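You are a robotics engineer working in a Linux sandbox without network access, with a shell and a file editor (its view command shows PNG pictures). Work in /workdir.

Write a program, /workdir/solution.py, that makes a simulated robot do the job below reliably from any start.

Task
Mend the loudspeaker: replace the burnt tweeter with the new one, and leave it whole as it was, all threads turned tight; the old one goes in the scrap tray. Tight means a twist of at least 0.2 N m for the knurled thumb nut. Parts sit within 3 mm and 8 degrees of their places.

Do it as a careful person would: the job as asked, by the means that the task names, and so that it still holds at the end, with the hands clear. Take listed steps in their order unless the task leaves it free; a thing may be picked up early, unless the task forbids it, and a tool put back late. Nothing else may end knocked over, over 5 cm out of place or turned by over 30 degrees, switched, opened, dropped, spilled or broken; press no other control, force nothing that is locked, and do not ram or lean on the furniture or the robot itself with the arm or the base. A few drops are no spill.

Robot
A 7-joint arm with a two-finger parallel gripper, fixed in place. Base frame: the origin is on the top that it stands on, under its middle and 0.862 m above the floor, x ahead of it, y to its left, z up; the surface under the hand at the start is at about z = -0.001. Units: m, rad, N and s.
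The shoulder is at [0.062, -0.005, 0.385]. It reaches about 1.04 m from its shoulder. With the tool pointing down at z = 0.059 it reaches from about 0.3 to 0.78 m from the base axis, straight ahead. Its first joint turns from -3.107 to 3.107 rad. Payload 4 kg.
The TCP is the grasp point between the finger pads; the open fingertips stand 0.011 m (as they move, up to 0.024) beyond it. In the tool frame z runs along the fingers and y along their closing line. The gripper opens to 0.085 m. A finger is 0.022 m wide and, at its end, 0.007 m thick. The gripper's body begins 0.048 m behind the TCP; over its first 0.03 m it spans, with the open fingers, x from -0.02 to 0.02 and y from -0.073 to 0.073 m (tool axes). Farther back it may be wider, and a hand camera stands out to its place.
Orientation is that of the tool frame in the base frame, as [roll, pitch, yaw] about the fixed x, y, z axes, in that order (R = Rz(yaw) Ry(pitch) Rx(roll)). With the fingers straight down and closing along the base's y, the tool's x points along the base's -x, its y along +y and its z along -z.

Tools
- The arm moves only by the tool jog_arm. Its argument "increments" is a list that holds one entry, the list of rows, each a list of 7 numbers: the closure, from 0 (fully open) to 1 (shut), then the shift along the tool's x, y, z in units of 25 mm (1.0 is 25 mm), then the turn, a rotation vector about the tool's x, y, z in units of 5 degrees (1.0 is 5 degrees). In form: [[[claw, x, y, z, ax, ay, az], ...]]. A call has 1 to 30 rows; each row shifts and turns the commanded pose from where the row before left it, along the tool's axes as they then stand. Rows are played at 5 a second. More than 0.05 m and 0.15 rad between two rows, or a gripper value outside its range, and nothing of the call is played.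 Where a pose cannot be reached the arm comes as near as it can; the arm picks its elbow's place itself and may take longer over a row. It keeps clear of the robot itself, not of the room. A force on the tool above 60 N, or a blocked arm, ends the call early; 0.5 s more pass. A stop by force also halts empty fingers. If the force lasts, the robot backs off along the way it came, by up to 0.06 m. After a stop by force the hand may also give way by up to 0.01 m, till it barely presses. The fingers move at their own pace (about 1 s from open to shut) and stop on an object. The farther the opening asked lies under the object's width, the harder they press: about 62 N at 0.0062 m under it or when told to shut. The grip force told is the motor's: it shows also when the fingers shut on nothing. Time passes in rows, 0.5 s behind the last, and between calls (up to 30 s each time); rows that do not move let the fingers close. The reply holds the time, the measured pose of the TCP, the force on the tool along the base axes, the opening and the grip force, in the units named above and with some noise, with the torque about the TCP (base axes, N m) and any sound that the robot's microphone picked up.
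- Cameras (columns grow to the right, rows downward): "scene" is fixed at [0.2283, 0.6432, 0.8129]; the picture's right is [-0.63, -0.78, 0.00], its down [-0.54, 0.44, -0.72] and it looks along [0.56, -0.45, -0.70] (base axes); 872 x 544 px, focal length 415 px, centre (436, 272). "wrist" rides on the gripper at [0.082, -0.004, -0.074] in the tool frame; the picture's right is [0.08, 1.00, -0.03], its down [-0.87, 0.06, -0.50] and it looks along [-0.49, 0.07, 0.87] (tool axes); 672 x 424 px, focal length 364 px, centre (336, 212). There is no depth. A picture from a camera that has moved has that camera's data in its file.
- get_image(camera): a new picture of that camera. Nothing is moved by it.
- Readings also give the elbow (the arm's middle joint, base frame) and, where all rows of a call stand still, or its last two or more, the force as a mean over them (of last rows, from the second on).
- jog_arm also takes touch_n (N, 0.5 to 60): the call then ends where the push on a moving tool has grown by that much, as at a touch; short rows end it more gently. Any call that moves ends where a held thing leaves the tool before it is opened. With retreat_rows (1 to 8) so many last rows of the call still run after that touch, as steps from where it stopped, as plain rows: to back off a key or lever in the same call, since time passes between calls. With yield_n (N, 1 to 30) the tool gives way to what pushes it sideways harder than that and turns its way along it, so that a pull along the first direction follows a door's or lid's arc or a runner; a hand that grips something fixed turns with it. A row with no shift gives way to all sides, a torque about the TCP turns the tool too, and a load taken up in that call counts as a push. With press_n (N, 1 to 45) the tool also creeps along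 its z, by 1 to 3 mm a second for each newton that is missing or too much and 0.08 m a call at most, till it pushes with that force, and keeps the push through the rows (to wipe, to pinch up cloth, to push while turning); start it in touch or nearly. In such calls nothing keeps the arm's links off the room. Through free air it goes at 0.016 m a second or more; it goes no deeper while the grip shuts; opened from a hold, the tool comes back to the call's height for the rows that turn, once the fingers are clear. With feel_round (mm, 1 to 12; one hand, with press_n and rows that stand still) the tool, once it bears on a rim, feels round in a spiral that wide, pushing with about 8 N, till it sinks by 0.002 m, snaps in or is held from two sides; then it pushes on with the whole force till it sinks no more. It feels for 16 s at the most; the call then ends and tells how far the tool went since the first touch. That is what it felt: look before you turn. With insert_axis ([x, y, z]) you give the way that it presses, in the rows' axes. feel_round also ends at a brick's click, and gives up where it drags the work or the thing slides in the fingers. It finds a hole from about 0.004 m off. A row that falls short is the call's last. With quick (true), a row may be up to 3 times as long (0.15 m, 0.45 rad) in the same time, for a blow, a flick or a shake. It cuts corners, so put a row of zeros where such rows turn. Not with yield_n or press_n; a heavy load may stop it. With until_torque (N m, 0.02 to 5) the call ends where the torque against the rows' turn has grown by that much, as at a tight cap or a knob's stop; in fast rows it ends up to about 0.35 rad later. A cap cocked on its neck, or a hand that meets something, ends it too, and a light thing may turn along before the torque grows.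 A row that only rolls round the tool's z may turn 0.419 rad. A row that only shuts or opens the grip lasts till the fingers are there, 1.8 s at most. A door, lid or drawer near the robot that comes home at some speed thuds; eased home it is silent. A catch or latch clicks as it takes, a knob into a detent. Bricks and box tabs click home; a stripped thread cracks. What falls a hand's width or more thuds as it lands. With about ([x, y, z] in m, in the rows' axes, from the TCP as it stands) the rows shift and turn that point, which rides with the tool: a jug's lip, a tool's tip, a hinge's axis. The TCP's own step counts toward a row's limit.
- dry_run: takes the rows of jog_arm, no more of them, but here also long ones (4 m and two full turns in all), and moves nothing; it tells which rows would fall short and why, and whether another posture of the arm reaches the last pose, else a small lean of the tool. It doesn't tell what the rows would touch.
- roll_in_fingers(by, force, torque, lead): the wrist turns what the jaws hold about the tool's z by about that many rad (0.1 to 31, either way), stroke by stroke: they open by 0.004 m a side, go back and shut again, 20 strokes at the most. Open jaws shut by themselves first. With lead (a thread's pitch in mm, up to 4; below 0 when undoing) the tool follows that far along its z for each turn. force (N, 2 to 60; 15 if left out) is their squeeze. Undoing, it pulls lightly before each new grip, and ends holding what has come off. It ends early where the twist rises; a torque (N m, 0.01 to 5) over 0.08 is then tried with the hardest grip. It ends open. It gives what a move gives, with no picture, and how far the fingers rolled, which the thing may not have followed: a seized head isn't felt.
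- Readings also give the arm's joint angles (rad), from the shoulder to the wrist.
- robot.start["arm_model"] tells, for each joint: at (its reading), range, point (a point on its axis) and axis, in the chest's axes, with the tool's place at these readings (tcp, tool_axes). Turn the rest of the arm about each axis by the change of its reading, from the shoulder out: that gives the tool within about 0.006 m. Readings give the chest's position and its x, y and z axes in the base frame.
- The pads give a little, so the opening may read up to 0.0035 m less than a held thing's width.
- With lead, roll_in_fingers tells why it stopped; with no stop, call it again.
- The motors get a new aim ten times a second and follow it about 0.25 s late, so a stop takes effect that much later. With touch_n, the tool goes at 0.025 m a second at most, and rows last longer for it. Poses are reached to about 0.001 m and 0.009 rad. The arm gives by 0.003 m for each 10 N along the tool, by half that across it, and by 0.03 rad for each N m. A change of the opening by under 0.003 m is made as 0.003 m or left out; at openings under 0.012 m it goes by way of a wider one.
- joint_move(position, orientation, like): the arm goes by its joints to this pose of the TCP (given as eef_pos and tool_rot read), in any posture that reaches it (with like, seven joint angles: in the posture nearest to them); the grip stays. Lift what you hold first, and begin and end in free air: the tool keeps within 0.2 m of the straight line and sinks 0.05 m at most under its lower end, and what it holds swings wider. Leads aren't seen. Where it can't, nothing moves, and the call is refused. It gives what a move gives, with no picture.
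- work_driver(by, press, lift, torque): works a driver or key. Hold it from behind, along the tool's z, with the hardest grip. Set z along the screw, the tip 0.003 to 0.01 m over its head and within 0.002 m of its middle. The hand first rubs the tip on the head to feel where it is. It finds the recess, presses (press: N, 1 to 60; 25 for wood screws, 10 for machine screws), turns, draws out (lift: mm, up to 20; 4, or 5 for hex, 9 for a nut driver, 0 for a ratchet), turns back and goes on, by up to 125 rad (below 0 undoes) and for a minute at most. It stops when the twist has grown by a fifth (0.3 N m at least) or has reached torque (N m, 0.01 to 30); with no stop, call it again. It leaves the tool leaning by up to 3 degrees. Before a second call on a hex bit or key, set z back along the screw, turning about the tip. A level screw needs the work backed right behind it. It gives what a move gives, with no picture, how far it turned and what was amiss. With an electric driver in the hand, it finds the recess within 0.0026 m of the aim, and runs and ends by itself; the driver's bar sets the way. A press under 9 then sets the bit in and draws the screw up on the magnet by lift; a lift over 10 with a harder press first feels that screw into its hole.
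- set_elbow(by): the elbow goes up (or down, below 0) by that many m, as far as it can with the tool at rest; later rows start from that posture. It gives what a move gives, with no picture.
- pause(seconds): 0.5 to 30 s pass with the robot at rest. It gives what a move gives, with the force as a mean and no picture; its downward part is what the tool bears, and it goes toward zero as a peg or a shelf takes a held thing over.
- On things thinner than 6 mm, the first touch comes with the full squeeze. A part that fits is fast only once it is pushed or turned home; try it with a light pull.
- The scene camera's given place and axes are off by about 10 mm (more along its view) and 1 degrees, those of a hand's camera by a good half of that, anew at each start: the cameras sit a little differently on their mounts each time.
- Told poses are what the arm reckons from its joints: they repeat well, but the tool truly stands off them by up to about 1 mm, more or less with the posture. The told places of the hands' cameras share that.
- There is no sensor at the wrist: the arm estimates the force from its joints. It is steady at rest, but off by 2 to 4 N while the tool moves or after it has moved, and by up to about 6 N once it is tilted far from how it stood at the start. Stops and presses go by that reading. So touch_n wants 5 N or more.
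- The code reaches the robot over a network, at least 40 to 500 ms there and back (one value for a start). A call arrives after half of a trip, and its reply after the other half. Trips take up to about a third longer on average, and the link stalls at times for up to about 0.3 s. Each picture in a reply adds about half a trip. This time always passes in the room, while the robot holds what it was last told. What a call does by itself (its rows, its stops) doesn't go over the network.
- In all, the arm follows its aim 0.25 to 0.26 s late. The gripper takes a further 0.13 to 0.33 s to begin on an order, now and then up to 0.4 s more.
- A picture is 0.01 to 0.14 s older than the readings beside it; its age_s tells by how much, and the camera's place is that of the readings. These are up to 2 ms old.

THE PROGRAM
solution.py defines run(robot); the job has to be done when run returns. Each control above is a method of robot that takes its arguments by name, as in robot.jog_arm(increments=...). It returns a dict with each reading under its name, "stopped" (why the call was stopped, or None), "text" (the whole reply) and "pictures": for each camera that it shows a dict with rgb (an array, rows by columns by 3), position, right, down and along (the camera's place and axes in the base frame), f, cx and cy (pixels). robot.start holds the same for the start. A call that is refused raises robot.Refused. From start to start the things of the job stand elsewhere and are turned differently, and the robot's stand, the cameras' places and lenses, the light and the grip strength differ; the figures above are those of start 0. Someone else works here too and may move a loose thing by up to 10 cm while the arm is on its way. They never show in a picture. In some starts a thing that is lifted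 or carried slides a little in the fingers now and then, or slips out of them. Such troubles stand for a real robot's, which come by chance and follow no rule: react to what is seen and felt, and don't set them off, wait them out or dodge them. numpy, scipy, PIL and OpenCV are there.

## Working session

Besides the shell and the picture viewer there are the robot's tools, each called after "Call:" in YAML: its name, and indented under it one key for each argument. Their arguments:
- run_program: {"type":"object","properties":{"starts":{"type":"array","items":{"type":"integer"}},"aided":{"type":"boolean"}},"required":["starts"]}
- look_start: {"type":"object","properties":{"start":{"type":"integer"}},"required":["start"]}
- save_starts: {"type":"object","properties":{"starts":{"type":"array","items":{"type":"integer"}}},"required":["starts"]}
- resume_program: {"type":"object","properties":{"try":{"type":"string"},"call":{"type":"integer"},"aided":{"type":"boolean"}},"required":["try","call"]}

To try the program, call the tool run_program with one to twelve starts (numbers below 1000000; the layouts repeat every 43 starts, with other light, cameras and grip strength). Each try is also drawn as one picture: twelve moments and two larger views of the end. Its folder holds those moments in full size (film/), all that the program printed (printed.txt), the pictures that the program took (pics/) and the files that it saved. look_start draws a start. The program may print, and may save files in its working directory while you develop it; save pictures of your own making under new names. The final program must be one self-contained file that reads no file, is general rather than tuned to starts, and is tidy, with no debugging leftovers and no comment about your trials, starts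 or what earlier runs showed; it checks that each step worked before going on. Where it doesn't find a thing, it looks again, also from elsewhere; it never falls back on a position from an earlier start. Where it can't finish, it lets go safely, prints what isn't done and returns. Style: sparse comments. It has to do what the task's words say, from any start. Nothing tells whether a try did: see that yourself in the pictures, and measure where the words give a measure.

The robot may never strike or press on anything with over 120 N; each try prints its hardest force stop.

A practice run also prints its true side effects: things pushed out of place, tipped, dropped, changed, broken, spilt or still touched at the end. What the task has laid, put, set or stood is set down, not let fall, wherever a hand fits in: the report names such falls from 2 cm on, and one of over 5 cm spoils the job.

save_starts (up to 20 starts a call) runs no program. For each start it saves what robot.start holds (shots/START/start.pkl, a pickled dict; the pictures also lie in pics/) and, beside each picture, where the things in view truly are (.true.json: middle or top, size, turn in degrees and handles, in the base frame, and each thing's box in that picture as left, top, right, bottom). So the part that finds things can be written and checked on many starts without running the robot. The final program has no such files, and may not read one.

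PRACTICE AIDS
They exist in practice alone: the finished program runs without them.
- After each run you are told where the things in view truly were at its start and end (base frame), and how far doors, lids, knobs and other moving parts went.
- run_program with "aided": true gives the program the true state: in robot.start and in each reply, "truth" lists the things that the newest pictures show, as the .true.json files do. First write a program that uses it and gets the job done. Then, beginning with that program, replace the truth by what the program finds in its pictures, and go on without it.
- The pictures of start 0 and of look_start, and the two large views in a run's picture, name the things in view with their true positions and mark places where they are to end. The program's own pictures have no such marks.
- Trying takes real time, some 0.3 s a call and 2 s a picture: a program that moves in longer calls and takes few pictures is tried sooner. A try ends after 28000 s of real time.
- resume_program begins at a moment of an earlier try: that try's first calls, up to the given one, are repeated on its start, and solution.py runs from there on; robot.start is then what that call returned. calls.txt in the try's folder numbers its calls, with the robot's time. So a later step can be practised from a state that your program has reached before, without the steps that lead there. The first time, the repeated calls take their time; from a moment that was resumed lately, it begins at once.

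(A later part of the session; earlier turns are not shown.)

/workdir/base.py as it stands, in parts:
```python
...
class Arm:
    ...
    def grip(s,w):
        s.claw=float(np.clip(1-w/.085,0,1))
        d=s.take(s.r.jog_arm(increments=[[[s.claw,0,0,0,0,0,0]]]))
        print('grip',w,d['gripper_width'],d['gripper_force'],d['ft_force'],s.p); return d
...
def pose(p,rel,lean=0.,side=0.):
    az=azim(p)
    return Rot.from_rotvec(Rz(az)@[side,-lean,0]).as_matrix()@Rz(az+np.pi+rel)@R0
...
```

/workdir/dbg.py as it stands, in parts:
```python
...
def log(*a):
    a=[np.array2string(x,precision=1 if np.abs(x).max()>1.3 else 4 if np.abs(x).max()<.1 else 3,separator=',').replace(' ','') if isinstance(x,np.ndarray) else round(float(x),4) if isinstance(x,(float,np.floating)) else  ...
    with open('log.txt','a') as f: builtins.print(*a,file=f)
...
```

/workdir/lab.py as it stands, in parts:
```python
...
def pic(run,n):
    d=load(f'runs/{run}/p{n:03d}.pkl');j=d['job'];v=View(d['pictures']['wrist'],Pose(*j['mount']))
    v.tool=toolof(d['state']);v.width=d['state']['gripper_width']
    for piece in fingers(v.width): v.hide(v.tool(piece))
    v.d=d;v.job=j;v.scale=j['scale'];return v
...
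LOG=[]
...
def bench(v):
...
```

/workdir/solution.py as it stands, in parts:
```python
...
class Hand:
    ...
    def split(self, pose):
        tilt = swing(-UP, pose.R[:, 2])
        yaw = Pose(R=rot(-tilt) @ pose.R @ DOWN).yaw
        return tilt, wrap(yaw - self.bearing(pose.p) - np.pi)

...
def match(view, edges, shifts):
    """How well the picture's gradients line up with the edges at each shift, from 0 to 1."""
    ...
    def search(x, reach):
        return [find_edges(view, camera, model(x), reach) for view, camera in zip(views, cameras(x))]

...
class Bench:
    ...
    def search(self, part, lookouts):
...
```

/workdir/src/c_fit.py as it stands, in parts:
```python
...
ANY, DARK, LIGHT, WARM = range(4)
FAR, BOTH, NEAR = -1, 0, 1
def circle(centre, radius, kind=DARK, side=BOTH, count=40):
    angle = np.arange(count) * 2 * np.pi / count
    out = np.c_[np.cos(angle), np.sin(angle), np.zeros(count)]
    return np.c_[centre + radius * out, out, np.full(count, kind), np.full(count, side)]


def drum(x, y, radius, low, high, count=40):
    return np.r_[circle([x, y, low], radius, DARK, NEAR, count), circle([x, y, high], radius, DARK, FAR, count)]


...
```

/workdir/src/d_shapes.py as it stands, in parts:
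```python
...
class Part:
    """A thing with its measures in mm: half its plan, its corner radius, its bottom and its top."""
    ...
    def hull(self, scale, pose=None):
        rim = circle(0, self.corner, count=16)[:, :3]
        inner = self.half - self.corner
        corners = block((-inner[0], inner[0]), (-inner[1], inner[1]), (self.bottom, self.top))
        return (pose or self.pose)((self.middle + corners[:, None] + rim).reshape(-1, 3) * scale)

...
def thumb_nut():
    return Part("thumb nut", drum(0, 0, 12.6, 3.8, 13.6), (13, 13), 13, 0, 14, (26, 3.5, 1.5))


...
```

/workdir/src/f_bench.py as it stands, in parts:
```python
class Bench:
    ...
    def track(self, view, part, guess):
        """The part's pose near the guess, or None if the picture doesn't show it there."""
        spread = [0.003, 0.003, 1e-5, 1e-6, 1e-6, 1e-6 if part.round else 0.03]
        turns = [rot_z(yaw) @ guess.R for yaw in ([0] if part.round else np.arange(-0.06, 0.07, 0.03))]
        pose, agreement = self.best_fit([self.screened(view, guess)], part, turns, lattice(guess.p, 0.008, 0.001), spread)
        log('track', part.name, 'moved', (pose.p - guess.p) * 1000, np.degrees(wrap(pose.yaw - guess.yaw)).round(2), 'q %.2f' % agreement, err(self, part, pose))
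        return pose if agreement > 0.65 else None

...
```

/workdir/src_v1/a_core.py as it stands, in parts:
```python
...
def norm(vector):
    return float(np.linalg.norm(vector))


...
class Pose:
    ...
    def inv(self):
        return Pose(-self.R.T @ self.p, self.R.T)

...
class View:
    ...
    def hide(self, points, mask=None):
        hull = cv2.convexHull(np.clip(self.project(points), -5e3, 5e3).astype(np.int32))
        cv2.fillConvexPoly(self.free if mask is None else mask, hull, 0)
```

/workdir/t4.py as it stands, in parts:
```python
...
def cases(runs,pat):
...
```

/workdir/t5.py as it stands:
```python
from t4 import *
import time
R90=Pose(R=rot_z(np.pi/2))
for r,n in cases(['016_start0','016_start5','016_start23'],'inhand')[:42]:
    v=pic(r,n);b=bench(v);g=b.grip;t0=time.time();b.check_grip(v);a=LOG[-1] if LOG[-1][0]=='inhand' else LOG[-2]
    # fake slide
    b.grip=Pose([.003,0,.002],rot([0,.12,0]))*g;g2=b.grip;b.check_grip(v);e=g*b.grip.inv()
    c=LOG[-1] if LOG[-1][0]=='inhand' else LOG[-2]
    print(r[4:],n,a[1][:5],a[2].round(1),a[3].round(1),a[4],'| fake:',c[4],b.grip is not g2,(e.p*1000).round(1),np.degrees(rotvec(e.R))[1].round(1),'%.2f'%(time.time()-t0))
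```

View /workdir/v.png

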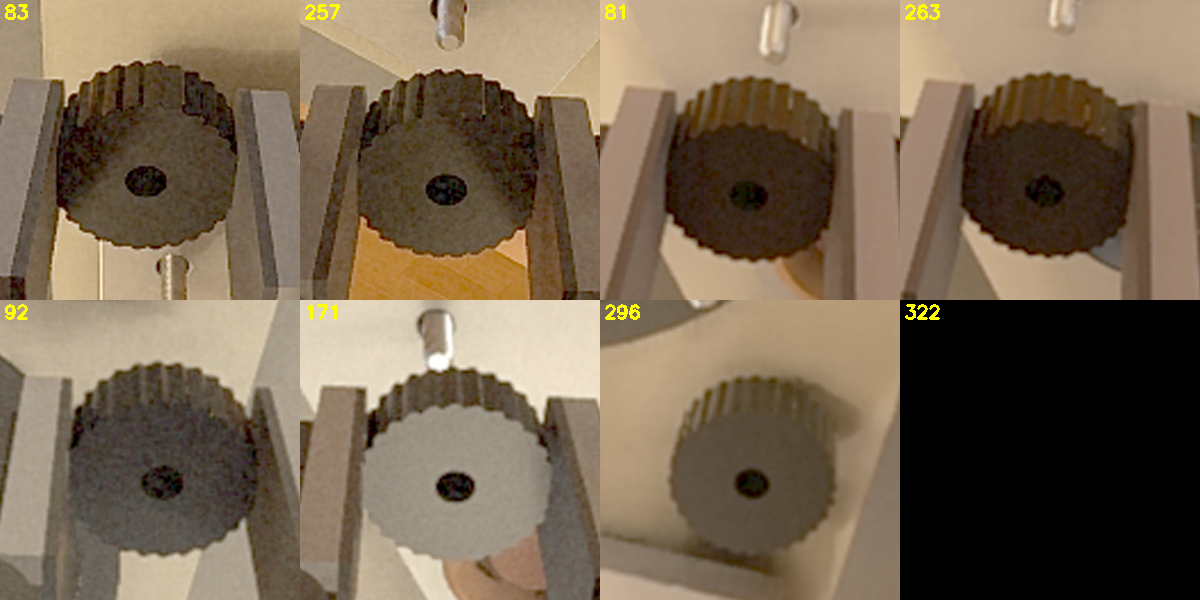

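```bash
cd /workdir && python3 - <<'E'
p='src/d_shapes.py';s=open(p).read()
s=s.replace('''    return Part("thumb nut", drum(0, 0, 12.6, 3.8, 13.6), (13''','''    face = np.r_[circle([0, 0, 13.8], 12.6, ANY, NEAR, 24), circle([0, 0, 14], 2.6, count=10)]
    return Part("thumb nut", np.r_[drum(0, 0, 12.6, 3.8, 13.6), face], (13''')
open(p,'w').write(s)
E
python3 t5.py | grep thumb; cat > t6.py <<'E'
from t4 import *
for pat,k in (('thumb',3),('burnt',6),('new',7),('cabinet',0)):
  out=[]
  for r in ['016_start0','016_start5','016_start23']:
    for r,n in cases([r],'track '+pat):
        if n>{'016_start0':999,'016_start5':317,'016_start23':235}[r]: continue
        v=pic(r,n);b=bench(v);p=b.things[k]
        if k==3: p=min(b.nuts,key=lambda t:norm(t.pose.p-v.tool.p))
        if not p.pose: continue
        if b.held: v.hide(b.held.hull(b.scale*1.08,v.tool*b.grip.inv()))
        b.track(v,p,p.pose);out.append(f'{n}:{LOG[-1][5][2:]}')
  print(pat,' '.join(out))
E
python3 t6.py
```

```text
start0 81 thumb [-0.   0.2 -0.4] [-0.1  1.8  0. ] 0.95 0.93 | fake: 0.50 0.93 True [-0.   0.2 -0.4] 1.8 0.06
start0 83 thumb [-0.2 -0.2 -0.3] [ 0.2  1.6 -0. ] 0.96 0.96 | fake: 0.55 0.96 True [-0.2 -0.2 -0.3] 1.6 0.06
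start0 144 thumb [-0.   0.2 -0.9] [-0.1  0.9  0. ] 0.98 0.96 | fake: 0.51 0.96 True [-0.1  0.2 -0.9] 0.9 0.06
start0 146 thumb [ 0.7  0.4 -0.6] [-0.1  1.   0. ] 1.00 0.98 | fake: 0.57 0.98 True [ 0.6  0.3 -0.6] 1.0 0.06
start0 255 thumb [0.6 0.2 0.6] [-0.   0.6  0. ] 1.00 1.00 | fake: 0.58 1.00 True [0.5 0.3 0.5] 0.6 0.06
start0 257 thumb [-0.1  0.   0.6] [ 0.  2. -0.] 0.93 0.93 | fake: 0.52 0.93 True [-0.3  0.   0.5] 2.3 0.06
start0 300 thumb [0.8 0.2 1. ] [-0.   1.1  0. ] 1.00 1.00 | fake: 0.51 1.00 True [0.6 0.2 0.8] 1.2 0.06
start0 302 thumb [1.2 0.2 0.9] [-0.  1.  0.] 0.98 1.00 | fake: 0.53 1.00 True [0.9 0.2 0.7] 1.4 0.06
start5 81 thumb [-2.   0.2 -2.4] [ 0.1  0.9 -0. ] 0.98 0.98 | fake: 0.53 0.98 True [-1.9  0.2 -2.3] 0.8 0.06
start5 83 thumb [-1.8  0.2 -2.4] [ 0.2  1.1 -0. ] 0.98 0.98 | fake: 0.47 1.00 True [-2.   0.2 -2.6] 1.3 0.06
start5 144 thumb [-0.6  0.4 -1.5] [-0.2  1.2  0. ] 0.98 1.00 | fake: 0.32 1.00 True [-0.9  0.4 -1.9] 1.4 0.06
start5 146 thumb [-1.4  0.  -1.9] [-0.1  1.6  0. ] 0.98 0.98 | fake: 0.39 0.98 True [-1.2  0.  -1.8] 1.5 0.06
start5 261 thumb [-0.9  0.  -0.8] [ 0.1  1.1 -0. ] 0.98 1.00 | fake: 0.48 1.00 True [-1.  0. -1.] 1.2 0.06
start5 263 thumb [-0.4  0.1 -0.5] [-0.1  0.4  0. ] 0.98 0.98 | fake: 0.36 0.98 True [-0.3  0.1 -0.5] 0.3 0.06
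start5 302 thumb [-1.1  0.1 -1.3] [-0.2  1.4  0. ] 0.95 0.95 | fake: 0.35 0.93 True [-1.   0.1 -1.3] 1.3 0.06
start5 304 thumb [-1.   0.3 -1.2] [ 0.1  0.8 -0. ] 1.00 1.00 | fake: 0.44 1.00 True [-1.2  0.3 -1.3] 0.8 0.06
start23 90 thumb [-1.6 -0.6 -2.2] [-0.2  2.7 -0. ] 1.00 1.00 | fake: 0.43 1.00 True [-1.6 -0.6 -2.2] 2.6 0.06
start23 92 thumb [-0.8 -0.1 -1. ] [-0.1  1.1  0. ] 0.93 0.96 | fake: 0.45 0.98 True [-0.9 -0.1 -1.1] 1.2 0.06
start23 171 thumb [-2.4 -0.4 -2.4] [-0.1  3.6 -0. ] 0.85 0.87 | fake: 0.43 0.85 True [-2.1 -0.4 -2.2] 3.4 0.06
start23 173 thumb [-0.9 -0.4 -0.9] [-0.1  1.5  0. ] 0.96 0.96 | fake: 0.45 0.98 True [-1.7 -0.4 -1.6] 2.8 0.06
start23 179 thumb [-1.5 -0.3 -1.4] [-0.2  2.3  0. ] 0.96 0.94 | fake: 0.51 0.94 True [-1.2 -0.3 -1.1] 2.0 0.06
start23 185 thumb [-1.2 -0.5 -1.2] [-0.1  2.2  0. ] 0.96 0.96 | fake: 0.51 0.96 True [-1.1 -0.4 -1.1] 2.1 0.06
thumb 75:0.90 88:0.90 138:0.95 151:0.87 249:0.82 294:0.90 457:0.83 457:0.83 75:1.00 88:0.79 138:1.00 151:0.85 255:0.80 296:0.72 316:0.08 84:0.93 97:0.89 165:0.97 194:0.84
burnt 172:0.92 187:0.80 173:0.92 182:0.95 191:0.93 206:0.92 215:0.93 230:0.94 234:0.96
new 189:0.14 197:0.11 199:0.79 232:0.87 208:0.85 221:0.90 225:0.86 238:0.87
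cabinet 27:0.97 83:0.99 90:0.87 146:0.95 191:1.00 207:0.95 211:1.00 215:0.97 217:0.93 221:1.00 223:0.95 227:1.00 242:1.00 257:1.00 302:1.00 342:0.92 352:0.96 394:0.95 431:0.97 27:0.95 83:0.99 90:0.81 146:0.98 216:0.95 233:0.98 248:0.96 263:0.97 304:1.00 27:0.88 92:0.96 99:0.99 173:0.88 177:1.00 179:0.87 183:1.00 185:0.88 189:1.00
```

```bash
cd /workdir && cat src/*.py dbg.py > solution.py && python3 -m pyflakes solution.py 2>/dev/null | head; cat > sm.py <<'E'
import sys,re,glob
for d in sorted(glob.glob(f'runs/{sys.argv[1]}_start*'),key=lambda s:int(s.split('start')[1])):
    n=0;t=0;ev=[];puts=[];tw=[];pulls=[];step='';qs={};gf=0
    for l in open(d+'/log.txt'):
        l=l.strip();m=re.match(r'(\d+) (\S+)',l)
        if m:
            n=int(m[1])
            if m[2]!='PIC':
                t=float(m[2]);g=re.search(r' w \S+ (\S+)',l);gf=max(gf,float(g[1]))
            if 'left the tool' in l: ev.append(f'{n}:SLIP')
            if 'heard' in l: ev.append(f'{n}:'+re.search(r"heard': '([^']*)",l)[1])
            if 'feel_' in l: ev.append(f'{n}:feel'+('' if 'sank' in l else 'X'))
            if 'out of reach' in l: ev.append(f'{n}:reach')
        elif l.startswith('STEP'): step=l[5:]
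        elif re.match('TROUBLE|SLID|RESYNC',l): ev.append(f'{n}:'+l.replace('TROUBLE the ','')[:44])
        elif l.startswith('put'): puts.append('%.1f'%float(l.split(',')[-1][:-1]))
        elif l.startswith('twist'): a=l.split();tw.append('%s:%.0f/%.2f'%(a[1],float(a[2]),float(a[-1])))
        elif l.startswith('pull'): a=l.split();pulls.append('%.0f'%(float(a[1])+float(a[2])/.0004))
        elif l.startswith('track'):
            q=float(re.search(r' q (\S+)',l)[1])
            if q<.75: ev.append(f'{n}:{l[6:11]}q{q}')
    print(f"== {d.split('start')[1]} {t:.0f}s {n}c F{gf:.0f} [{step[:25] if 'last' not in step else 'end'}] put",*puts,'| pull',*pulls,'| tw',*tw)
    if ev: print('   ','; '.join(ev)[:700])
E
```

```text
(no output)
```

Call:
run_program:
  starts: [5,23,28,7,8,9,10,11,12,13]
  aided: true

```text
start 5: the program ran to its end; ended at 1038 s after 550 calls; force stops 0; side effects: none; picture: runs/017_start5/film.png
truly, at the start (base frame, m): bookshelf loudspeaker cabinet middle [0.394, 0.526, 0.069], turned -136.0 degrees; new tweeter middle [0.287, 0.37, 0.021], turned 133.0 degrees; tweeter clamp bracket middle [0.349, 0.483, 0.12], turned -136.0 degrees; knurled thumb nut middle [0.318, 0.515, 0.13], turned -136.0 degrees; knurled thumb nut middle [0.38, 0.451, 0.131], turned 156.0 degrees; burnt tweeter middle [0.349, 0.483, 0.116], turned -136.0 degrees; scrap tray top [0.601, 0.642, 0.007], turned 122.0 degrees; valve tester test key middle [0.377, 0.017, 0.067], slid to -0.0 (shut 0.0, open 0.002); valve tester middle [0.415, -0.002, 0.061], turned -129.0 degrees; valve tester power switch middle [0.331, -0.042, 0.076], turned to -0.0 degrees (shut 0.0, open 36.0); power valve middle [0.331, 0.167, 0.024], turned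 -70.0 degrees; power valve middle [0.487, 0.27, 0.024], turned 20.0 degrees; power valve middle [0.437, 0.276, 0.024], turned -85.0 degrees; valve tester cord middle [0.648, 0.059, 0.012]; loudspeaker leaflet middle [0.748, 0.3, 0.133], turned -129.0 degrees; compact disc middle [0.545, 0.341, -0.004], turned 13.0 degrees
truly, at the end (base frame, m): bookshelf loudspeaker cabinet middle [0.394, 0.524, 0.069], turned -136.0 degrees; new tweeter middle [0.349, 0.481, 0.115], turned 1.0 degrees; tweeter clamp bracket middle [0.349, 0.48, 0.119], turned -137.0 degrees; knurled thumb nut middle [0.318, 0.514, 0.13], turned -74.0 degrees; knurled thumb nut middle [0.38, 0.449, 0.13], turned -54.0 degrees; burnt tweeter middle [0.602, 0.641, 0.025], turned -154.0 degrees; scrap tray top [0.602, 0.641, 0.007], turned 122.0 degrees; power valve middle [0.437, 0.276, 0.024], turned -85.0 degrees; repair board middle [0.42, 0.51, -0.001], turned -129.0 degrees; power valve middle [0.487, 0.27, 0.024], turned 20.0 degrees; power valve middle [0.331, 0.167, 0.024], turned -70.0 degrees; compact disc middle [0.545, 0.341, -0.004], turned 13.0 degrees; carbon record brush middle [0.594, 0.451, 0.008], turned 41.0 degrees; work bench middle drawer middle [0.443, 0.418, -0.125], slid to 0.0 (shut 0.0, open 0.335); remote stop key middle [0.666, 0.479, 0.013], slid to -0.0 (shut 0.0, open 0.002); valve tester test key middle [0.377, 0.017, 0.067], slid to -0.0 (shut 0.0, open 0.002)
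truly, parts that move: valve tester test key slides from 0 (shut) to 2 (open) mm: -0 at the start, -0 to -0 on the way, -0 at the end; valve tester power switch turns from 0 (shut) to 36 (open) degrees: -0 at the start, -0 to -0 on the way, -0 at the end; remote stop key slides from 0 (shut) to 2 (open) mm: -0 at the start, -0 to -0 on the way, -0 at the end; remote next key slides from 0 (shut) to 2 (open) mm: -0 at the start, -0 to -0 on the way, -0 at the end; remote track three key slides from 0 (shut) to 2 (open) mm: -0 at the start, -0 to -0 on the way, -0 at the end; remote track six key slides from 0 (shut) to 2 (open) mm: -0 at the start, -0 to -0 on the way, -0 at the end; remote pause key slides from 0 (shut) to 2 (open) mm: -0 at the start, -0 to -0 on the way, -0 at the end; work bench middle drawer slides from 0 (shut) to 335 (open) mm: 0 at the start, 0 to 0 on the way, 0 at the end
The new tweeter is fitted, the thumb nuts are tight, and the burnt tweeter is in the tray.

start 23: the program ran to its end; ended at 1619 s after 1033 calls; force stops 0; side effects: none; picture: runs/017_start23/film.png
truly, at the start (base frame, m): bookshelf loudspeaker cabinet middle [0.153, 0.524, 0.072], turned 66.0 degrees; new tweeter middle [0.201, 0.802, 0.024], turned -61.0 degrees; tweeter clamp bracket middle [0.183, 0.589, 0.123], turned 66.0 degrees; knurled thumb nut middle [0.229, 0.568, 0.135], turned 123.0 degrees; knurled thumb nut middle [0.136, 0.61, 0.134], turned 66.0 degrees; burnt tweeter middle [0.183, 0.589, 0.119], turned 66.0 degrees; scrap tray top [0.039, 0.315, 0.01], turned 88.0 degrees
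truly, at the end (base frame, m): bookshelf loudspeaker cabinet middle [0.151, 0.523, 0.072], turned 65.0 degrees; new tweeter middle [0.181, 0.587, 0.119], turned -64.0 degrees; tweeter clamp bracket middle [0.18, 0.587, 0.123], turned 64.0 degrees; knurled thumb nut middle [0.227, 0.565, 0.134], turned -58.0 degrees; knurled thumb nut middle [0.135, 0.608, 0.134], turned -112.0 degrees; repair board middle [0.161, 0.515, 0.001], turned 75.0 degrees; compact disc middle [-0.07, 0.628, -0.003], turned 137.0 degrees; power valve middle [-0.02, 0.79, 0.03], turned -156.0 degrees; carbon record brush middle [-0.065, 0.47, 0.017], turned -81.0 degrees; power valve middle [-0.011, 0.841, 0.03], turned 170.0 degrees; remote stop key middle [-0.117, 0.429, 0.017], slid to -0.0 (shut 0.0, open 0.002); velvet record pad middle [-0.167, 0.507, 0.017], turned -132.0 degrees; remote next key middle [-0.115, 0.402, 0.017], slid to -0.0 (shut 0.0, open 0.002); remote pause key middle [-0.135, 0.427, 0.017], slid to -0.0 (shut 0.0, open 0.002); remote play key middle [-0.132, 0.4, 0.017], slid to -0.0 (shut 0.0, open 0.002); remote track three key middle [-0.112, 0.375, 0.017], slid to -0.0 (shut 0.0, open 0.002)
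truly, parts that move: remote stop key slides from 0 (shut) to 2 (open) mm: -0 at the start, -0 to -0 on the way, -0 at the end; remote next key slides from 0 (shut) to 2 (open) mm: -0 at the start, -0 to -0 on the way, -0 at the end; remote track three key slides from 0 (shut) to 2 (open) mm: -0 at the start, -0 to -0 on the way, -0 at the end; remote pause key slides from 0 (shut) to 2 (open) mm: -0 at the start, -0 to -0 on the way, -0 at the end; remote track six key slides from 0 (shut) to 2 (open) mm: -0 at the start, -0 to -0 on the way, -0 at the end; remote play key slides from 0 (shut) to 2 (open) mm: -0 at the start, -0 to -0 on the way, -0 at the end; remote track five key slides from 0 (shut) to 2 (open) mm: -0 at the start, -0 to -0 on the way, -0 at the end; remote track two key slides from 0 (shut) to 2 (open) mm: -0 at the start, -0 to -0 on the way, -0 at the end
Stopped: the thumb nuts do not come tight. Not done: tightening the thumb nuts, the last check.

start 28: the program ran to its end; ended at 382 s after 185 calls; force stops 0; side effects: none; picture: runs/017_start28/film.png
truly, at the start (base frame, m): bookshelf loudspeaker cabinet middle [0.284, 0.51, 0.07], turned 60.0 degrees; new tweeter middle [0.202, 0.628, 0.018], turned 57.0 degrees; tweeter clamp bracket middle [0.321, 0.575, 0.124], turned 60.0 degrees; knurled thumb nut middle [0.368, 0.548, 0.136], turned 60.0 degrees; knurled thumb nut middle [0.274, 0.602, 0.136], turned 60.0 degrees; burnt tweeter middle [0.321, 0.575, 0.12], turned 60.0 degrees; scrap tray top [0.109, 0.348, 0.003], turned -178.0 degrees; record washer suction lips middle [-0.218, 0.415, 0.175], slid to -0.0 (shut 0.0, open 0.003); record washer suction arm middle [-0.281, 0.458, 0.185], turned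 to 0.0 degrees (shut 0.0, open 54.0); record washer suction switch middle [-0.092, 0.271, 0.076], turned to -0.0 degrees (shut 0.0, open 36.0); record middle [-0.339, 0.251, 0.168], turned 145.0 degrees; remote track seven key middle [-0.056, 0.424, 0.011], slid to -0.0 (shut 0.0, open 0.002); record washer platter middle [-0.339, 0.251, 0.159], turned to 0.0 degrees (shut 0.0, open 360.0); remote track four key middle [-0.05, 0.449, 0.011], slid to -0.0 (shut 0.0, open 0.002); remote track eight key middle [-0.04, 0.42, 0.011], slid to -0.0 (shut 0.0, open 0.002); remote track one key middle [-0.043, 0.474, 0.011], slid to -0.0 (shut 0.0, open 0.002)
truly, at the end (base frame, m): bookshelf loudspeaker cabinet middle [0.283, 0.51, 0.07], turned 61.0 degrees; new tweeter middle [0.202, 0.628, 0.018], turned 57.0 degrees; tweeter clamp bracket middle [0.32, 0.575, 0.124], turned 61.0 degrees; knurled thumb nut middle [0.343, 0.496, 0.124], turned -7.0 degrees; knurled thumb nut middle [0.238, 0.555, 0.124], turned 6.0 degrees; burnt tweeter middle [0.32, 0.575, 0.12], turned 61.0 degrees; scrap tray top [0.109, 0.348, 0.003], turned -178.0 degrees; scrap tray middle [0.109, 0.348, 0.011], turned -178.0 degrees; record washer suction switch middle [-0.092, 0.271, 0.076], turned to -0.0 degrees (shut 0.0, open 36.0); remote track six key middle [-0.017, 0.441, 0.011], slid to -0.0 (shut 0.0, open 0.002); remote track eight key middle [-0.04, 0.42, 0.011], slid to -0.0 (shut 0.0, open 0.002); remote track three key middle [-0.01, 0.466, 0.011], slid to -0.0 (shut 0.0, open 0.002); remote track five key middle [-0.033, 0.445, 0.011], slid to -0.0 (shut 0.0, open 0.002); remote track seven key middle [-0.056, 0.424, 0.011], slid to -0.0 (shut 0.0, open 0.002); remote track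 two key middle [-0.027, 0.47, 0.011], slid to -0.0 (shut 0.0, open 0.002); remote next key middle [-0.004, 0.491, 0.011], slid to -0.0 (shut 0.0, open 0.002)
truly, parts that move: record washer suction lips slides from 0 (shut) to 3 (open) mm: -0 at the start, -0 to -0 on the way, -0 at the end; record washer suction arm turns from 0 (shut) to 54 (open) degrees: 0 at the start, 0 to 0 on the way, 0 at the end; record washer suction switch turns from 0 (shut) to 36 (open) degrees: -0 at the start, -0 to -0 on the way, -0 at the end; remote track seven key slides from 0 (shut) to 2 (open) mm: -0 at the start, -0 to -0 on the way, -0 at the end; record washer platter turns from 0 (shut) to 360 (open) degrees: 0 at the start, 0 to 0 on the way, 0 at the end; remote track four key slides from 0 (shut) to 2 (open) mm: -0 at the start, -0 to -0 on the way, -0 at the end; remote track eight key slides from 0 (shut) to 2 (open) mm: -0 at the start, -0 to -0 on the way, -0 at the end; remote track one key slides from 0 (shut) to 2 (open) mm: -0 at the start, -0 to -0 on the way, -0 at the end
Stopped: there is no room to lay the bracket down. Not done: taking the bracket off, putting the burnt tweeter in the tray, fitting the new tweeter, fitting the bracket, fitting the first thumb nut, fitting the second thumb nut, tightening the thumb nuts, the last check.

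start 7: the program ran to its end; ended at 95 s after 72 calls; force stops 0; side effects: none; picture: runs/017_start7/film.png
truly, at the start (base frame, m): bookshelf loudspeaker cabinet middle [0.664, 0.105, 0.063], turned -171.0 degrees; new tweeter middle [0.399, -0.024, 0.017], turned -125.0 degrees; tweeter clamp bracket middle [0.596, 0.094, 0.111], turned -171.0 degrees; knurled thumb nut middle [0.588, 0.143, 0.122], turned -111.0 degrees; knurled thumb nut middle [0.604, 0.045, 0.122], turned -164.0 degrees; burnt tweeter middle [0.596, 0.094, 0.107], turned -171.0 degrees; scrap tray top [0.883, 0.063, 0.004], turned -101.0 degrees; power valve middle [0.513, -0.098, 0.021], turned -89.0 degrees; repair board middle [0.666, 0.099, -0.004], turned -176.0 degrees; power valve middle [0.431, -0.123, 0.021], turned -88.0 degrees; compact disc middle [0.605, -0.096, -0.008], turned -86.0 degrees; carbon record brush middle [0.731, -0.068, 0.007], turned 0.0 degrees
truly, at the end (base frame, m): bookshelf loudspeaker cabinet middle [0.664, 0.105, 0.063], turned -171.0 degrees; new tweeter middle [0.399, -0.024, 0.017], turned -125.0 degrees; tweeter clamp bracket middle [0.596, 0.094, 0.111], turned -171.0 degrees; knurled thumb nut middle [0.588, 0.143, 0.122], turned -111.0 degrees; knurled thumb nut middle [0.604, 0.045, 0.122], turned -164.0 degrees; burnt tweeter middle [0.596, 0.094, 0.107], turned -171.0 degrees; scrap tray top [0.883, 0.063, 0.004], turned -101.0 degrees; scrap tray middle [0.883, 0.063, 0.012], turned -101.0 degrees; repair board middle [0.666, 0.099, -0.004], turned -176.0 degrees; carbon record brush middle [0.731, -0.068, 0.007], turned 0.0 degrees; remote control middle [0.86, -0.106, 0.0], turned 114.0 degrees; velvet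 record pad middle [0.712, -0.162, 0.007], turned 18.0 degrees; compact disc middle [0.605, -0.096, -0.008], turned -86.0 degrees; record washer suction lips middle [1.003, -0.214, 0.16], slid to -0.0 (shut 0.0, open 0.003); power valve middle [0.513, -0.098, 0.021], turned -89.0 degrees; work bench middle drawer middle [0.597, 0.009, -0.132], slid to 0.0 (shut 0.0, open 0.345)
truly, parts that move: remote stop key slides from 0 (shut) to 2 (open) mm: -0 at the start, -0 to -0 on the way, -0 at the end; remote next key slides from 0 (shut) to 2 (open) mm: -0 at the start, -0 to -0 on the way, -0 at the end; remote track three key slides from 0 (shut) to 2 (open) mm: -0 at the start, -0 to -0 on the way, -0 at the end; remote track six key slides from 0 (shut) to 2 (open) mm: -0 at the start, -0 to -0 on the way, -0 at the end; remote pause key slides from 0 (shut) to 2 (open) mm: -0 at the start, -0 to -0 on the way, -0 at the end; remote play key slides from 0 (shut) to 2 (open) mm: -0 at the start, -0 to -0 on the way, -0 at the end; work bench middle drawer slides from 0 (shut) to 345 (open) mm: 0 at the start, 0 to 0 on the way, 0 at the end; valve tester test key slides from 0 (shut) to 2 (open) mm: -0 at the start, -0 to -0 on the way, -0 at the end
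Stopped: the new tweeter was not found. Not done: finding the new tweeter, finding the scrap tray, taking the first thumb nut off, taking the second thumb nut off, taking the bracket off, putting the burnt tweeter in the tray, fitting the new tweeter, fitting the bracket, fitting the first thumb nut, fitting the second thumb nut, tightening the thumb nuts, the last check.

start 8: the program ran to its end; ended at 1261 s after 685 calls; force stops 0; side effects: none; picture: runs/017_start8/film.png
truly, at the start (base frame, m): bookshelf loudspeaker cabinet middle [0.623, 0.035, 0.062], turned 180.0 degrees; new tweeter middle [0.409, 0.021, 0.017], turned 48.0 degrees; tweeter clamp bracket middle [0.556, 0.035, 0.109], turned 180.0 degrees; knurled thumb nut middle [0.557, 0.083, 0.119], turned 180.0 degrees; knurled thumb nut middle [0.556, -0.013, 0.119], turned 180.0 degrees; burnt tweeter middle [0.556, 0.035, 0.105], turned 180.0 degrees; loudspeaker leaflet middle [0.642, -0.358, 0.129], turned 179.0 degrees; power valve middle [0.466, -0.147, 0.021], turned -144.0 degrees; compact disc middle [0.524, -0.16, -0.007], turned -47.0 degrees; power valve middle [0.326, -0.123, 0.021], turned -63.0 degrees; carbon record brush middle [0.65, -0.163, 0.006], turned 11.0 degrees; valve tester cord middle [0.393, -0.425, 0.009]; velvet record pad middle [0.717, -0.268, 0.009], turned -1.0 degrees; power valve middle [0.297, -0.079, 0.021], turned -41.0 degrees; valve tester test key middle [0.197, -0.238, 0.064], slid to -0.0 (shut 0.0, open 0.002); remote stop key middle [0.737, -0.185, 0.011], slid to -0.0 (shut 0.0, open 0.002)
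truly, at the end (base frame, m): bookshelf loudspeaker cabinet middle [0.623, 0.034, 0.062], turned 179.0 degrees; new tweeter middle [0.556, 0.035, 0.105], turned 113.0 degrees; tweeter clamp bracket middle [0.555, 0.035, 0.109], turned 179.0 degrees; knurled thumb nut middle [0.557, 0.083, 0.119], turned 162.0 degrees; knurled thumb nut middle [0.556, -0.013, 0.119], turned -125.0 degrees; burnt tweeter middle [0.816, -0.024, 0.021], turned 173.0 degrees; repair board middle [0.622, 0.031, -0.003], turned 180.0 degrees; power valve middle [0.466, -0.147, 0.021], turned -144.0 degrees; power valve middle [0.297, -0.079, 0.021], turned -41.0 degrees; power valve middle [0.326, -0.123, 0.021], turned -63.0 degrees; compact disc middle [0.524, -0.16, -0.007], turned -47.0 degrees; carbon record brush middle [0.65, -0.163, 0.006], turned 11.0 degrees; work bench middle drawer middle [0.55, -0.048, -0.126], slid to 0.0 (shut 0.0, open 0.331); scrap tray middle [0.816, -0.022, 0.011], turned 180.0 degrees; valve tester test key middle [0.197, -0.238, 0.064], slid to -0.0 (shut 0.0, open 0.002); remote control middle [0.791, -0.182, 0.001], turned 109.0 degrees
truly, parts that move: valve tester test key slides from 0 (shut) to 2 (open) mm: -0 at the start, -0 to -0 on the way, -0 at the end; remote stop key slides from 0 (shut) to 2 (open) mm: -0 at the start, -0 to -0 on the way, -0 at the end; work bench middle drawer slides from 0 (shut) to 331 (open) mm: 0 at the start, 0 to 0 on the way, 0 at the end; remote next key slides from 0 (shut) to 2 (open) mm: -0 at the start, -0 to -0 on the way, -0 at the end; remote track three key slides from 0 (shut) to 2 (open) mm: -0 at the start, -0 to -0 on the way, -0 at the end; remote play key slides from 0 (shut) to 2 (open) mm: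 -0 at the start, -0 to -0 on the way, -0 at the end; remote track two key slides from 0 (shut) to 2 (open) mm: -0 at the start, -0 to -0 on the way, -0 at the end; work bench right drawer slides from 0 (shut) to 331 (open) mm: 0 at the start, 0 to 0 on the way, 0 at the end
The new tweeter is fitted, the thumb nuts are tight, and the burnt tweeter is in the tray.

start 9: the program ran to its end; ended at 1399 s after 818 calls; force stops 0; side effects: none; picture: runs/017_start9/film.png
truly, at the start (base frame, m): bookshelf loudspeaker cabinet middle [0.591, 0.003, 0.069], turned -177.0 degrees; new tweeter middle [0.349, 0.009, 0.023], turned -68.0 degrees; tweeter clamp bracket middle [0.53, 0.0, 0.117], turned -177.0 degrees; knurled thumb nut middle [0.527, 0.044, 0.127], turned -177.0 degrees; knurled thumb nut middle [0.532, -0.044, 0.127], turned -177.0 degrees; burnt tweeter middle [0.53, 0.0, 0.113], turned -177.0 degrees; scrap tray top [0.833, -0.033, 0.01], turned -9.0 degrees
truly, at the end (base frame, m): bookshelf loudspeaker cabinet middle [0.591, -0.005, 0.069], turned -176.0 degrees; new tweeter middle [0.529, -0.009, 0.113], turned -70.0 degrees; tweeter clamp bracket middle [0.529, -0.008, 0.117], turned -177.0 degrees; knurled thumb nut middle [0.526, 0.036, 0.127], turned -166.0 degrees; knurled thumb nut middle [0.532, -0.053, 0.127], turned -12.0 degrees; burnt tweeter middle [0.832, -0.036, 0.027], turned -179.0 degrees; scrap tray top [0.833, -0.035, 0.01], turned -9.0 degrees; power valve middle [0.461, -0.159, 0.027], turned -131.0 degrees; repair board middle [0.612, 0.019, 0.002], turned 176.0 degrees; power valve middle [0.378, -0.139, 0.027], turned -52.0 degrees; compact disc middle [0.511, -0.211, -0.002], turned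 -46.0 degrees; power valve middle [0.403, -0.203, 0.027], turned -99.0 degrees; carbon record brush middle [0.667, -0.169, 0.01], turned 15.0 degrees; work bench middle drawer middle [0.562, -0.061, -0.126], slid to 0.0 (shut 0.0, open 0.343); velvet record pad middle [0.679, -0.279, 0.015], turned -18.0 degrees; scrap tray middle [0.833, -0.035, 0.017], turned -9.0 degrees
truly, parts that move: remote stop key slides from 0 (shut) to 2 (open) mm: -0 at the start, -0 to -0 on the way, -0 at the end; remote next key slides from 0 (shut) to 2 (open) mm: -0 at the start, -0 to -0 on the way, -0 at the end; remote track three key slides from 0 (shut) to 2 (open) mm: -0 at the start, -0 to -0 on the way, -0 at the end; remote pause key slides from 0 (shut) to 2 (open) mm: -0 at the start, -0 to -0 on the way, -0 at the end; remote play key slides from 0 (shut) to 2 (open) mm: -0 at the start, -0 to -0 on the way, -0 at the end; work bench middle drawer slides from 0 (shut) to 343 (open) mm: 0 at the start, 0 to 0 on the way, 0 at the end; valve tester test key slides from 0 (shut) to 2 (open) mm: -0 at the start, -0 to -0 on the way, -0 at the end; work bench right drawer slides from 0 (shut) to 343 (open) mm: 0 at the start, 0 to 0 on the way, 0 at the end
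Stopped: the thumb nuts do not come tight. Not done: tightening the thumb nuts, the last check.

start 10: the program ran to its end; ended at 836 s after 509 calls; force stops 0; side effects: none; picture: runs/017_start10/film.png
truly, at the start (base frame, m): bookshelf loudspeaker cabinet middle [0.32, 0.414, 0.074], turned -153.0 degrees; new tweeter middle [0.142, 0.273, 0.025], turned -167.0 degrees; tweeter clamp bracket middle [0.258, 0.382, 0.125], turned -153.0 degrees; knurled thumb nut middle [0.236, 0.426, 0.136], turned -153.0 degrees; knurled thumb nut middle [0.281, 0.338, 0.137], turned 174.0 degrees; burnt tweeter middle [0.258, 0.382, 0.121], turned -153.0 degrees; scrap tray top [0.523, 0.552, 0.011], turned -136.0 degrees; repair board middle [0.336, 0.416, 0.002], turned -137.0 degrees
truly, at the end (base frame, m): bookshelf loudspeaker cabinet middle [0.321, 0.411, 0.074], turned -153.0 degrees; new tweeter middle [0.26, 0.379, 0.121], turned 158.0 degrees; tweeter clamp bracket middle [0.26, 0.378, 0.125], turned 27.0 degrees; knurled thumb nut middle [0.237, 0.423, 0.136], turned -113.0 degrees; knurled thumb nut middle [0.283, 0.335, 0.136], turned -134.0 degrees; burnt tweeter middle [0.525, 0.55, 0.029], turned -164.0 degrees; scrap tray top [0.524, 0.552, 0.011], turned -136.0 degrees; repair board middle [0.336, 0.415, 0.002], turned -137.0 degrees; power valve middle [0.306, 0.107, 0.03], turned -88.0 degrees; carbon record brush middle [0.522, 0.345, 0.016], turned 38.0 degrees; power valve middle [0.353, 0.09, 0.03], turned -6.0 degrees; compact disc middle [0.471, 0.192, -0.002], turned -40.0 degrees; power valve middle [0.263, 0.043, 0.03], turned -54.0 degrees; scrap tray middle [0.524, 0.552, 0.019], turned -136.0 degrees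; remote stop key middle [0.59, 0.323, 0.019], slid to -0.0 (shut 0.0, open 0.002); remote pause key middle [0.602, 0.309, 0.019], slid to -0.0 (shut 0.0, open 0.002)
truly, parts that move: remote stop key slides from 0 (shut) to 2 (open) mm: -0 at the start, -0 to -0 on the way, -0 at the end; remote next key slides from 0 (shut) to 2 (open) mm: -0 at the start, -0 to -0 on the way, -0 at the end; remote pause key slides from 0 (shut) to 2 (open) mm: -0 at the start, -0 to -0 on the way, -0 at the end; remote track three key slides from 0 (shut) to 2 (open) mm: -0 at the start, -0 to -0 on the way, -0 at the end; remote play key slides from 0 (shut) to 2 (open) mm: -0 at the start, -0 to -0 on the way, -0 at the end; valve tester test key slides from 0 (shut) to 2 (open) mm: -0 at the start, -0 to -0 on the way, -0 at the end; remote track six key slides from 0 (shut) to 2 (open) mm: -0 at the start, -0 to -0 on the way, -0 at the end; record washer suction switch turns from 0 (shut) to 36 (open) degrees: -0 at the start, -0 to -0 on the way, -0 at the end
Stopped: the loudspeaker does not look whole. Not done: the last check.

start 11: the program ran to its end; ended at 968 s after 557 calls; force stops 0; side effects: none; picture: runs/017_start11/film.png
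truly, at the start (base frame, m): bookshelf loudspeaker cabinet middle [0.325, -0.411, 0.071], turned 142.0 degrees; new tweeter middle [0.162, -0.226, 0.021], turned 23.0 degrees; tweeter clamp bracket middle [0.264, -0.363, 0.123], turned 142.0 degrees; knurled thumb nut middle [0.299, -0.319, 0.135], turned 142.0 degrees; knurled thumb nut middle [0.229, -0.407, 0.134], turned 142.0 degrees; burnt tweeter middle [0.264, -0.363, 0.119], turned 142.0 degrees; scrap tray top [0.479, -0.558, 0.006], turned -35.0 degrees; power valve middle [0.097, -0.417, 0.026], turned -133.0 degrees; power valve middle [0.066, -0.375, 0.026], turned -123.0 degrees; power valve middle [0.004, -0.378, 0.026], turned -148.0 degrees; compact disc middle [0.141, -0.513, -0.007], turned -163.0 degrees; repair board middle [0.345, -0.387, -0.003], turned 137.0 degrees; carbon record brush middle [0.315, -0.597, 0.013], turned -43.0 degrees
truly, at the end (base frame, m): bookshelf loudspeaker cabinet middle [0.324, -0.412, 0.071], turned 142.0 degrees; new tweeter middle [0.262, -0.364, 0.119], turned 70.0 degrees; tweeter clamp bracket middle [0.262, -0.364, 0.123], turned 142.0 degrees; knurled thumb nut middle [0.298, -0.32, 0.134], turned 22.0 degrees; knurled thumb nut middle [0.228, -0.408, 0.134], turned 106.0 degrees; burnt tweeter middle [0.479, -0.56, 0.025], turned 143.0 degrees; scrap tray top [0.479, -0.559, 0.006], turned -35.0 degrees; repair board middle [0.345, -0.388, -0.003], turned 137.0 degrees; power valve middle [0.097, -0.417, 0.026], turned -133.0 degrees; power valve middle [0.066, -0.375, 0.026], turned -123.0 degrees; compact disc middle [0.141, -0.513, -0.007], turned -163.0 degrees; carbon record brush middle [0.315, -0.597, 0.013], turned -43.0 degrees; power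 valve middle [0.004, -0.378, 0.026], turned -148.0 degrees; scrap tray middle [0.479, -0.559, 0.015], turned -35.0 degrees; remote stop key middle [0.316, -0.689, 0.013], slid to -0.0 (shut 0.0, open 0.002); remote pause key middle [0.302, -0.7, 0.013], slid to -0.0 (shut 0.0, open 0.002)
truly, parts that move: remote stop key slides from 0 (shut) to 2 (open) mm: -0 at the start, -0 to -0 on the way, -0 at the end; remote pause key slides from 0 (shut) to 2 (open) mm: -0 at the start, -0 to -0 on the way, -0 at the end; remote next key slides from 0 (shut) to 2 (open) mm: -0 at the start, -0 to -0 on the way, -0 at the end; valve tester test key slides from 0 (shut) to 2 (open) mm: -0 at the start, -0 to -0 on the way, -0 at the end; remote track three key slides from 0 (shut) to 2 (open) mm: -0 at the start, -0 to -0 on the way, -0 at the end; remote play key slides from 0 (shut) to 2 (open) mm: -0 at the start, -0 to -0 on the way, -0 at the end; remote track six key slides from 0 (shut) to 2 (open) mm: -0 at the start, -0 to -0 on the way, -0 at the end; remote open key slides from 0 (shut) to 2 (open) mm: -0 at the start, -0 to -0 on the way, -0 at the end
Stopped: the loudspeaker does not look whole. Not done: the last check.

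start 12: the program ran to its end; ended at 116 s after 72 calls; force stops 0; side effects: none; picture: runs/017_start12/film.png
truly, at the start (base frame, m): bookshelf loudspeaker cabinet middle [0.609, -0.046, 0.063], turned -178.0 degrees; new tweeter middle [0.34, -0.097, 0.02], turned -146.0 degrees; tweeter clamp bracket middle [0.544, -0.049, 0.109], turned -178.0 degrees; knurled thumb nut middle [0.542, -0.002, 0.119], turned 120.0 degrees; knurled thumb nut middle [0.546, -0.096, 0.119], turned -177.0 degrees; burnt tweeter middle [0.544, -0.049, 0.105], turned -178.0 degrees; scrap tray top [0.801, -0.094, 0.008], turned 175.0 degrees; power valve middle [0.365, -0.274, 0.024], turned -120.0 degrees; power valve middle [0.324, -0.232, 0.024], turned -73.0 degrees; valve tester middle [0.173, -0.363, 0.061], turned 177.0 degrees; power valve middle [0.431, -0.238, 0.024], turned -57.0 degrees; valve tester cord middle [0.362, -0.519, 0.011]; loudspeaker leaflet middle [0.62, -0.458, 0.135], turned 177.0 degrees; compact disc middle [0.532, -0.259, -0.005], turned -76.0 degrees
truly, at the end (base frame, m): bookshelf loudspeaker cabinet middle [0.609, -0.046, 0.063], turned -178.0 degrees; new tweeter middle [0.34, -0.097, 0.02], turned -146.0 degrees; tweeter clamp bracket middle [0.544, -0.049, 0.109], turned -178.0 degrees; knurled thumb nut middle [0.542, -0.002, 0.119], turned 120.0 degrees; knurled thumb nut middle [0.546, -0.096, 0.119], turned -177.0 degrees; burnt tweeter middle [0.544, -0.049, 0.105], turned -178.0 degrees; scrap tray top [0.801, -0.094, 0.008], turned 175.0 degrees; scrap tray middle [0.801, -0.094, 0.016], turned 175.0 degrees; repair board middle [0.599, -0.062, -0.001], turned 177.0 degrees; remote track six key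 middle [0.791, -0.262, 0.012], slid to -0.0 (shut 0.0, open 0.002); remote track three key middle [0.768, -0.269, 0.012], slid to -0.0 (shut 0.0, open 0.002); carbon record brush middle [0.635, -0.234, 0.013], turned -8.0 degrees; remote track eight key middle [0.818, -0.27, 0.012], slid to -0.0 (shut 0.0, open 0.002); remote next key middle [0.745, -0.276, 0.012], slid to -0.0 (shut 0.0, open 0.002); remote track five key middle [0.795, -0.277, 0.012], slid to -0.0 (shut 0.0, open 0.002); remote track two key middle [0.773, -0.284, 0.012], slid to -0.0 (shut 0.0, open 0.002)
truly, parts that move: remote stop key slides from 0 (shut) to 2 (open) mm: -0 at the start, -0 to -0 on the way, -0 at the end; remote next key slides from 0 (shut) to 2 (open) mm: -0 at the start, -0 to -0 on the way, -0 at the end; remote track three key slides from 0 (shut) to 2 (open) mm: -0 at the start, -0 to -0 on the way, -0 at the end; remote track six key slides from 0 (shut) to 2 (open) mm: -0 at the start, -0 to -0 on the way, -0 at the end; remote pause key slides from 0 (shut) to 2 (open) mm: -0 at the start, -0 to -0 on the way, -0 at the end; work bench middle drawer slides from 0 (shut) to 341 (open) mm: 0 at the start, 0 to 0 on the way, 0 at the end; remote track five key slides from 0 (shut) to 2 (open) mm: -0 at the start, -0 to -0 on the way, -0 at the end; remote track eight key slides from 0 (shut) to 2 (open) mm: -0 at the start, -0 to -0 on the way, -0 at the end
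Stopped: the new tweeter was not found. Not done: finding the new tweeter, finding the scrap tray, taking the first thumb nut off, taking the second thumb nut off, taking the bracket off, putting the burnt tweeter in the tray, fitting the new tweeter, fitting the bracket, fitting the first thumb nut, fitting the second thumb nut, tightening the thumb nuts, the last check.

start 13: the program ran to its end; ended at 126 s after 108 calls; force stops 0; side effects: none; picture: runs/017_start13/film.png
truly, at the start (base frame, m): bookshelf loudspeaker cabinet middle [0.645, -0.039, 0.066], turned 173.0 degrees; new tweeter middle [0.439, 0.044, 0.021], turned -126.0 degrees; tweeter clamp bracket middle [0.58, -0.03, 0.113], turned 173.0 degrees; knurled thumb nut middle [0.586, 0.017, 0.123], turned 173.0 degrees; knurled thumb nut middle [0.574, -0.077, 0.124], turned -21.0 degrees; burnt tweeter middle [0.58, -0.03, 0.109], turned 173.0 degrees; repair board middle [0.63, -0.014, 0.0], turned 179.0 degrees
truly, at the end (base frame, m): bookshelf loudspeaker cabinet middle [0.645, -0.039, 0.066], turned 173.0 degrees; new tweeter middle [0.439, 0.044, 0.021], turned -126.0 degrees; tweeter clamp bracket middle [0.58, -0.03, 0.113], turned 173.0 degrees; knurled thumb nut middle [0.586, 0.017, 0.123], turned 173.0 degrees; knurled thumb nut middle [0.574, -0.077, 0.124], turned -21.0 degrees; burnt tweeter middle [0.58, -0.03, 0.109], turned 173.0 degrees; scrap tray top [0.82, -0.07, 0.008], turned 83.0 degrees; scrap tray middle [0.82, -0.07, 0.016], turned 83.0 degrees; carbon record brush middle [0.702, -0.179, 0.012], turned -4.0 degrees; remote control middle [0.817, -0.226, 0.004], turned 109.0 degrees; repair board middle [0.63, -0.014, 0.0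], turned 179.0 degrees; velvet record pad middle [0.734, -0.308, 0.012], turned 6.0 degrees; compact disc middle [0.569, -0.235, -0.004], turned -144.0 degrees; loudspeaker leaflet middle [0.666, -0.406, 0.135], turned 179.0 degrees; power valve middle [0.474, -0.195, 0.025], turned -102.0 degrees; work bench middle drawer middle [0.57, -0.09, -0.126], slid to 0.0 (shut 0.0, open 0.339)
truly, parts that move: remote stop key slides from 0 (shut) to 2 (open) mm: -0 at the start, -0 to -0 on the way, -0 at the end; remote next key slides from 0 (shut) to 2 (open) mm: -0 at the start, -0 to -0 on the way, -0 at the end; remote pause key slides from 0 (shut) to 2 (open) mm: -0 at the start, -0 to -0 on the way, -0 at the end; remote play key slides from 0 (shut) to 2 (open) mm: -0 at the start, -0 to -0 on the way, -0 at the end; remote track two key slides from 0 (shut) to 2 (open) mm: -0 at the start, -0 to -0 on the way, -0 at the end; remote open key slides from 0 (shut) to 2 (open) mm: -0 at the start, -0 to -0 on the way, -0 at the end; remote back key slides from 0 (shut) to 2 (open) mm: -0 at the start, -0 to -0 on the way, -0 at the end; remote track three key slides from 0 (shut) to 2 (open) mm: -0 at the start, -0 to -0 on the way, -0 at the end
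Stopped: the new tweeter was not found. Not done: finding the new tweeter, finding the scrap tray, taking the first thumb nut off, taking the second thumb nut off, taking the bracket off, putting the burnt tweeter in the tray, fitting the new tweeter, fitting the bracket, fitting the first thumb nut, fitting the second thumb nut, tightening the thumb nuts, the last check.
```

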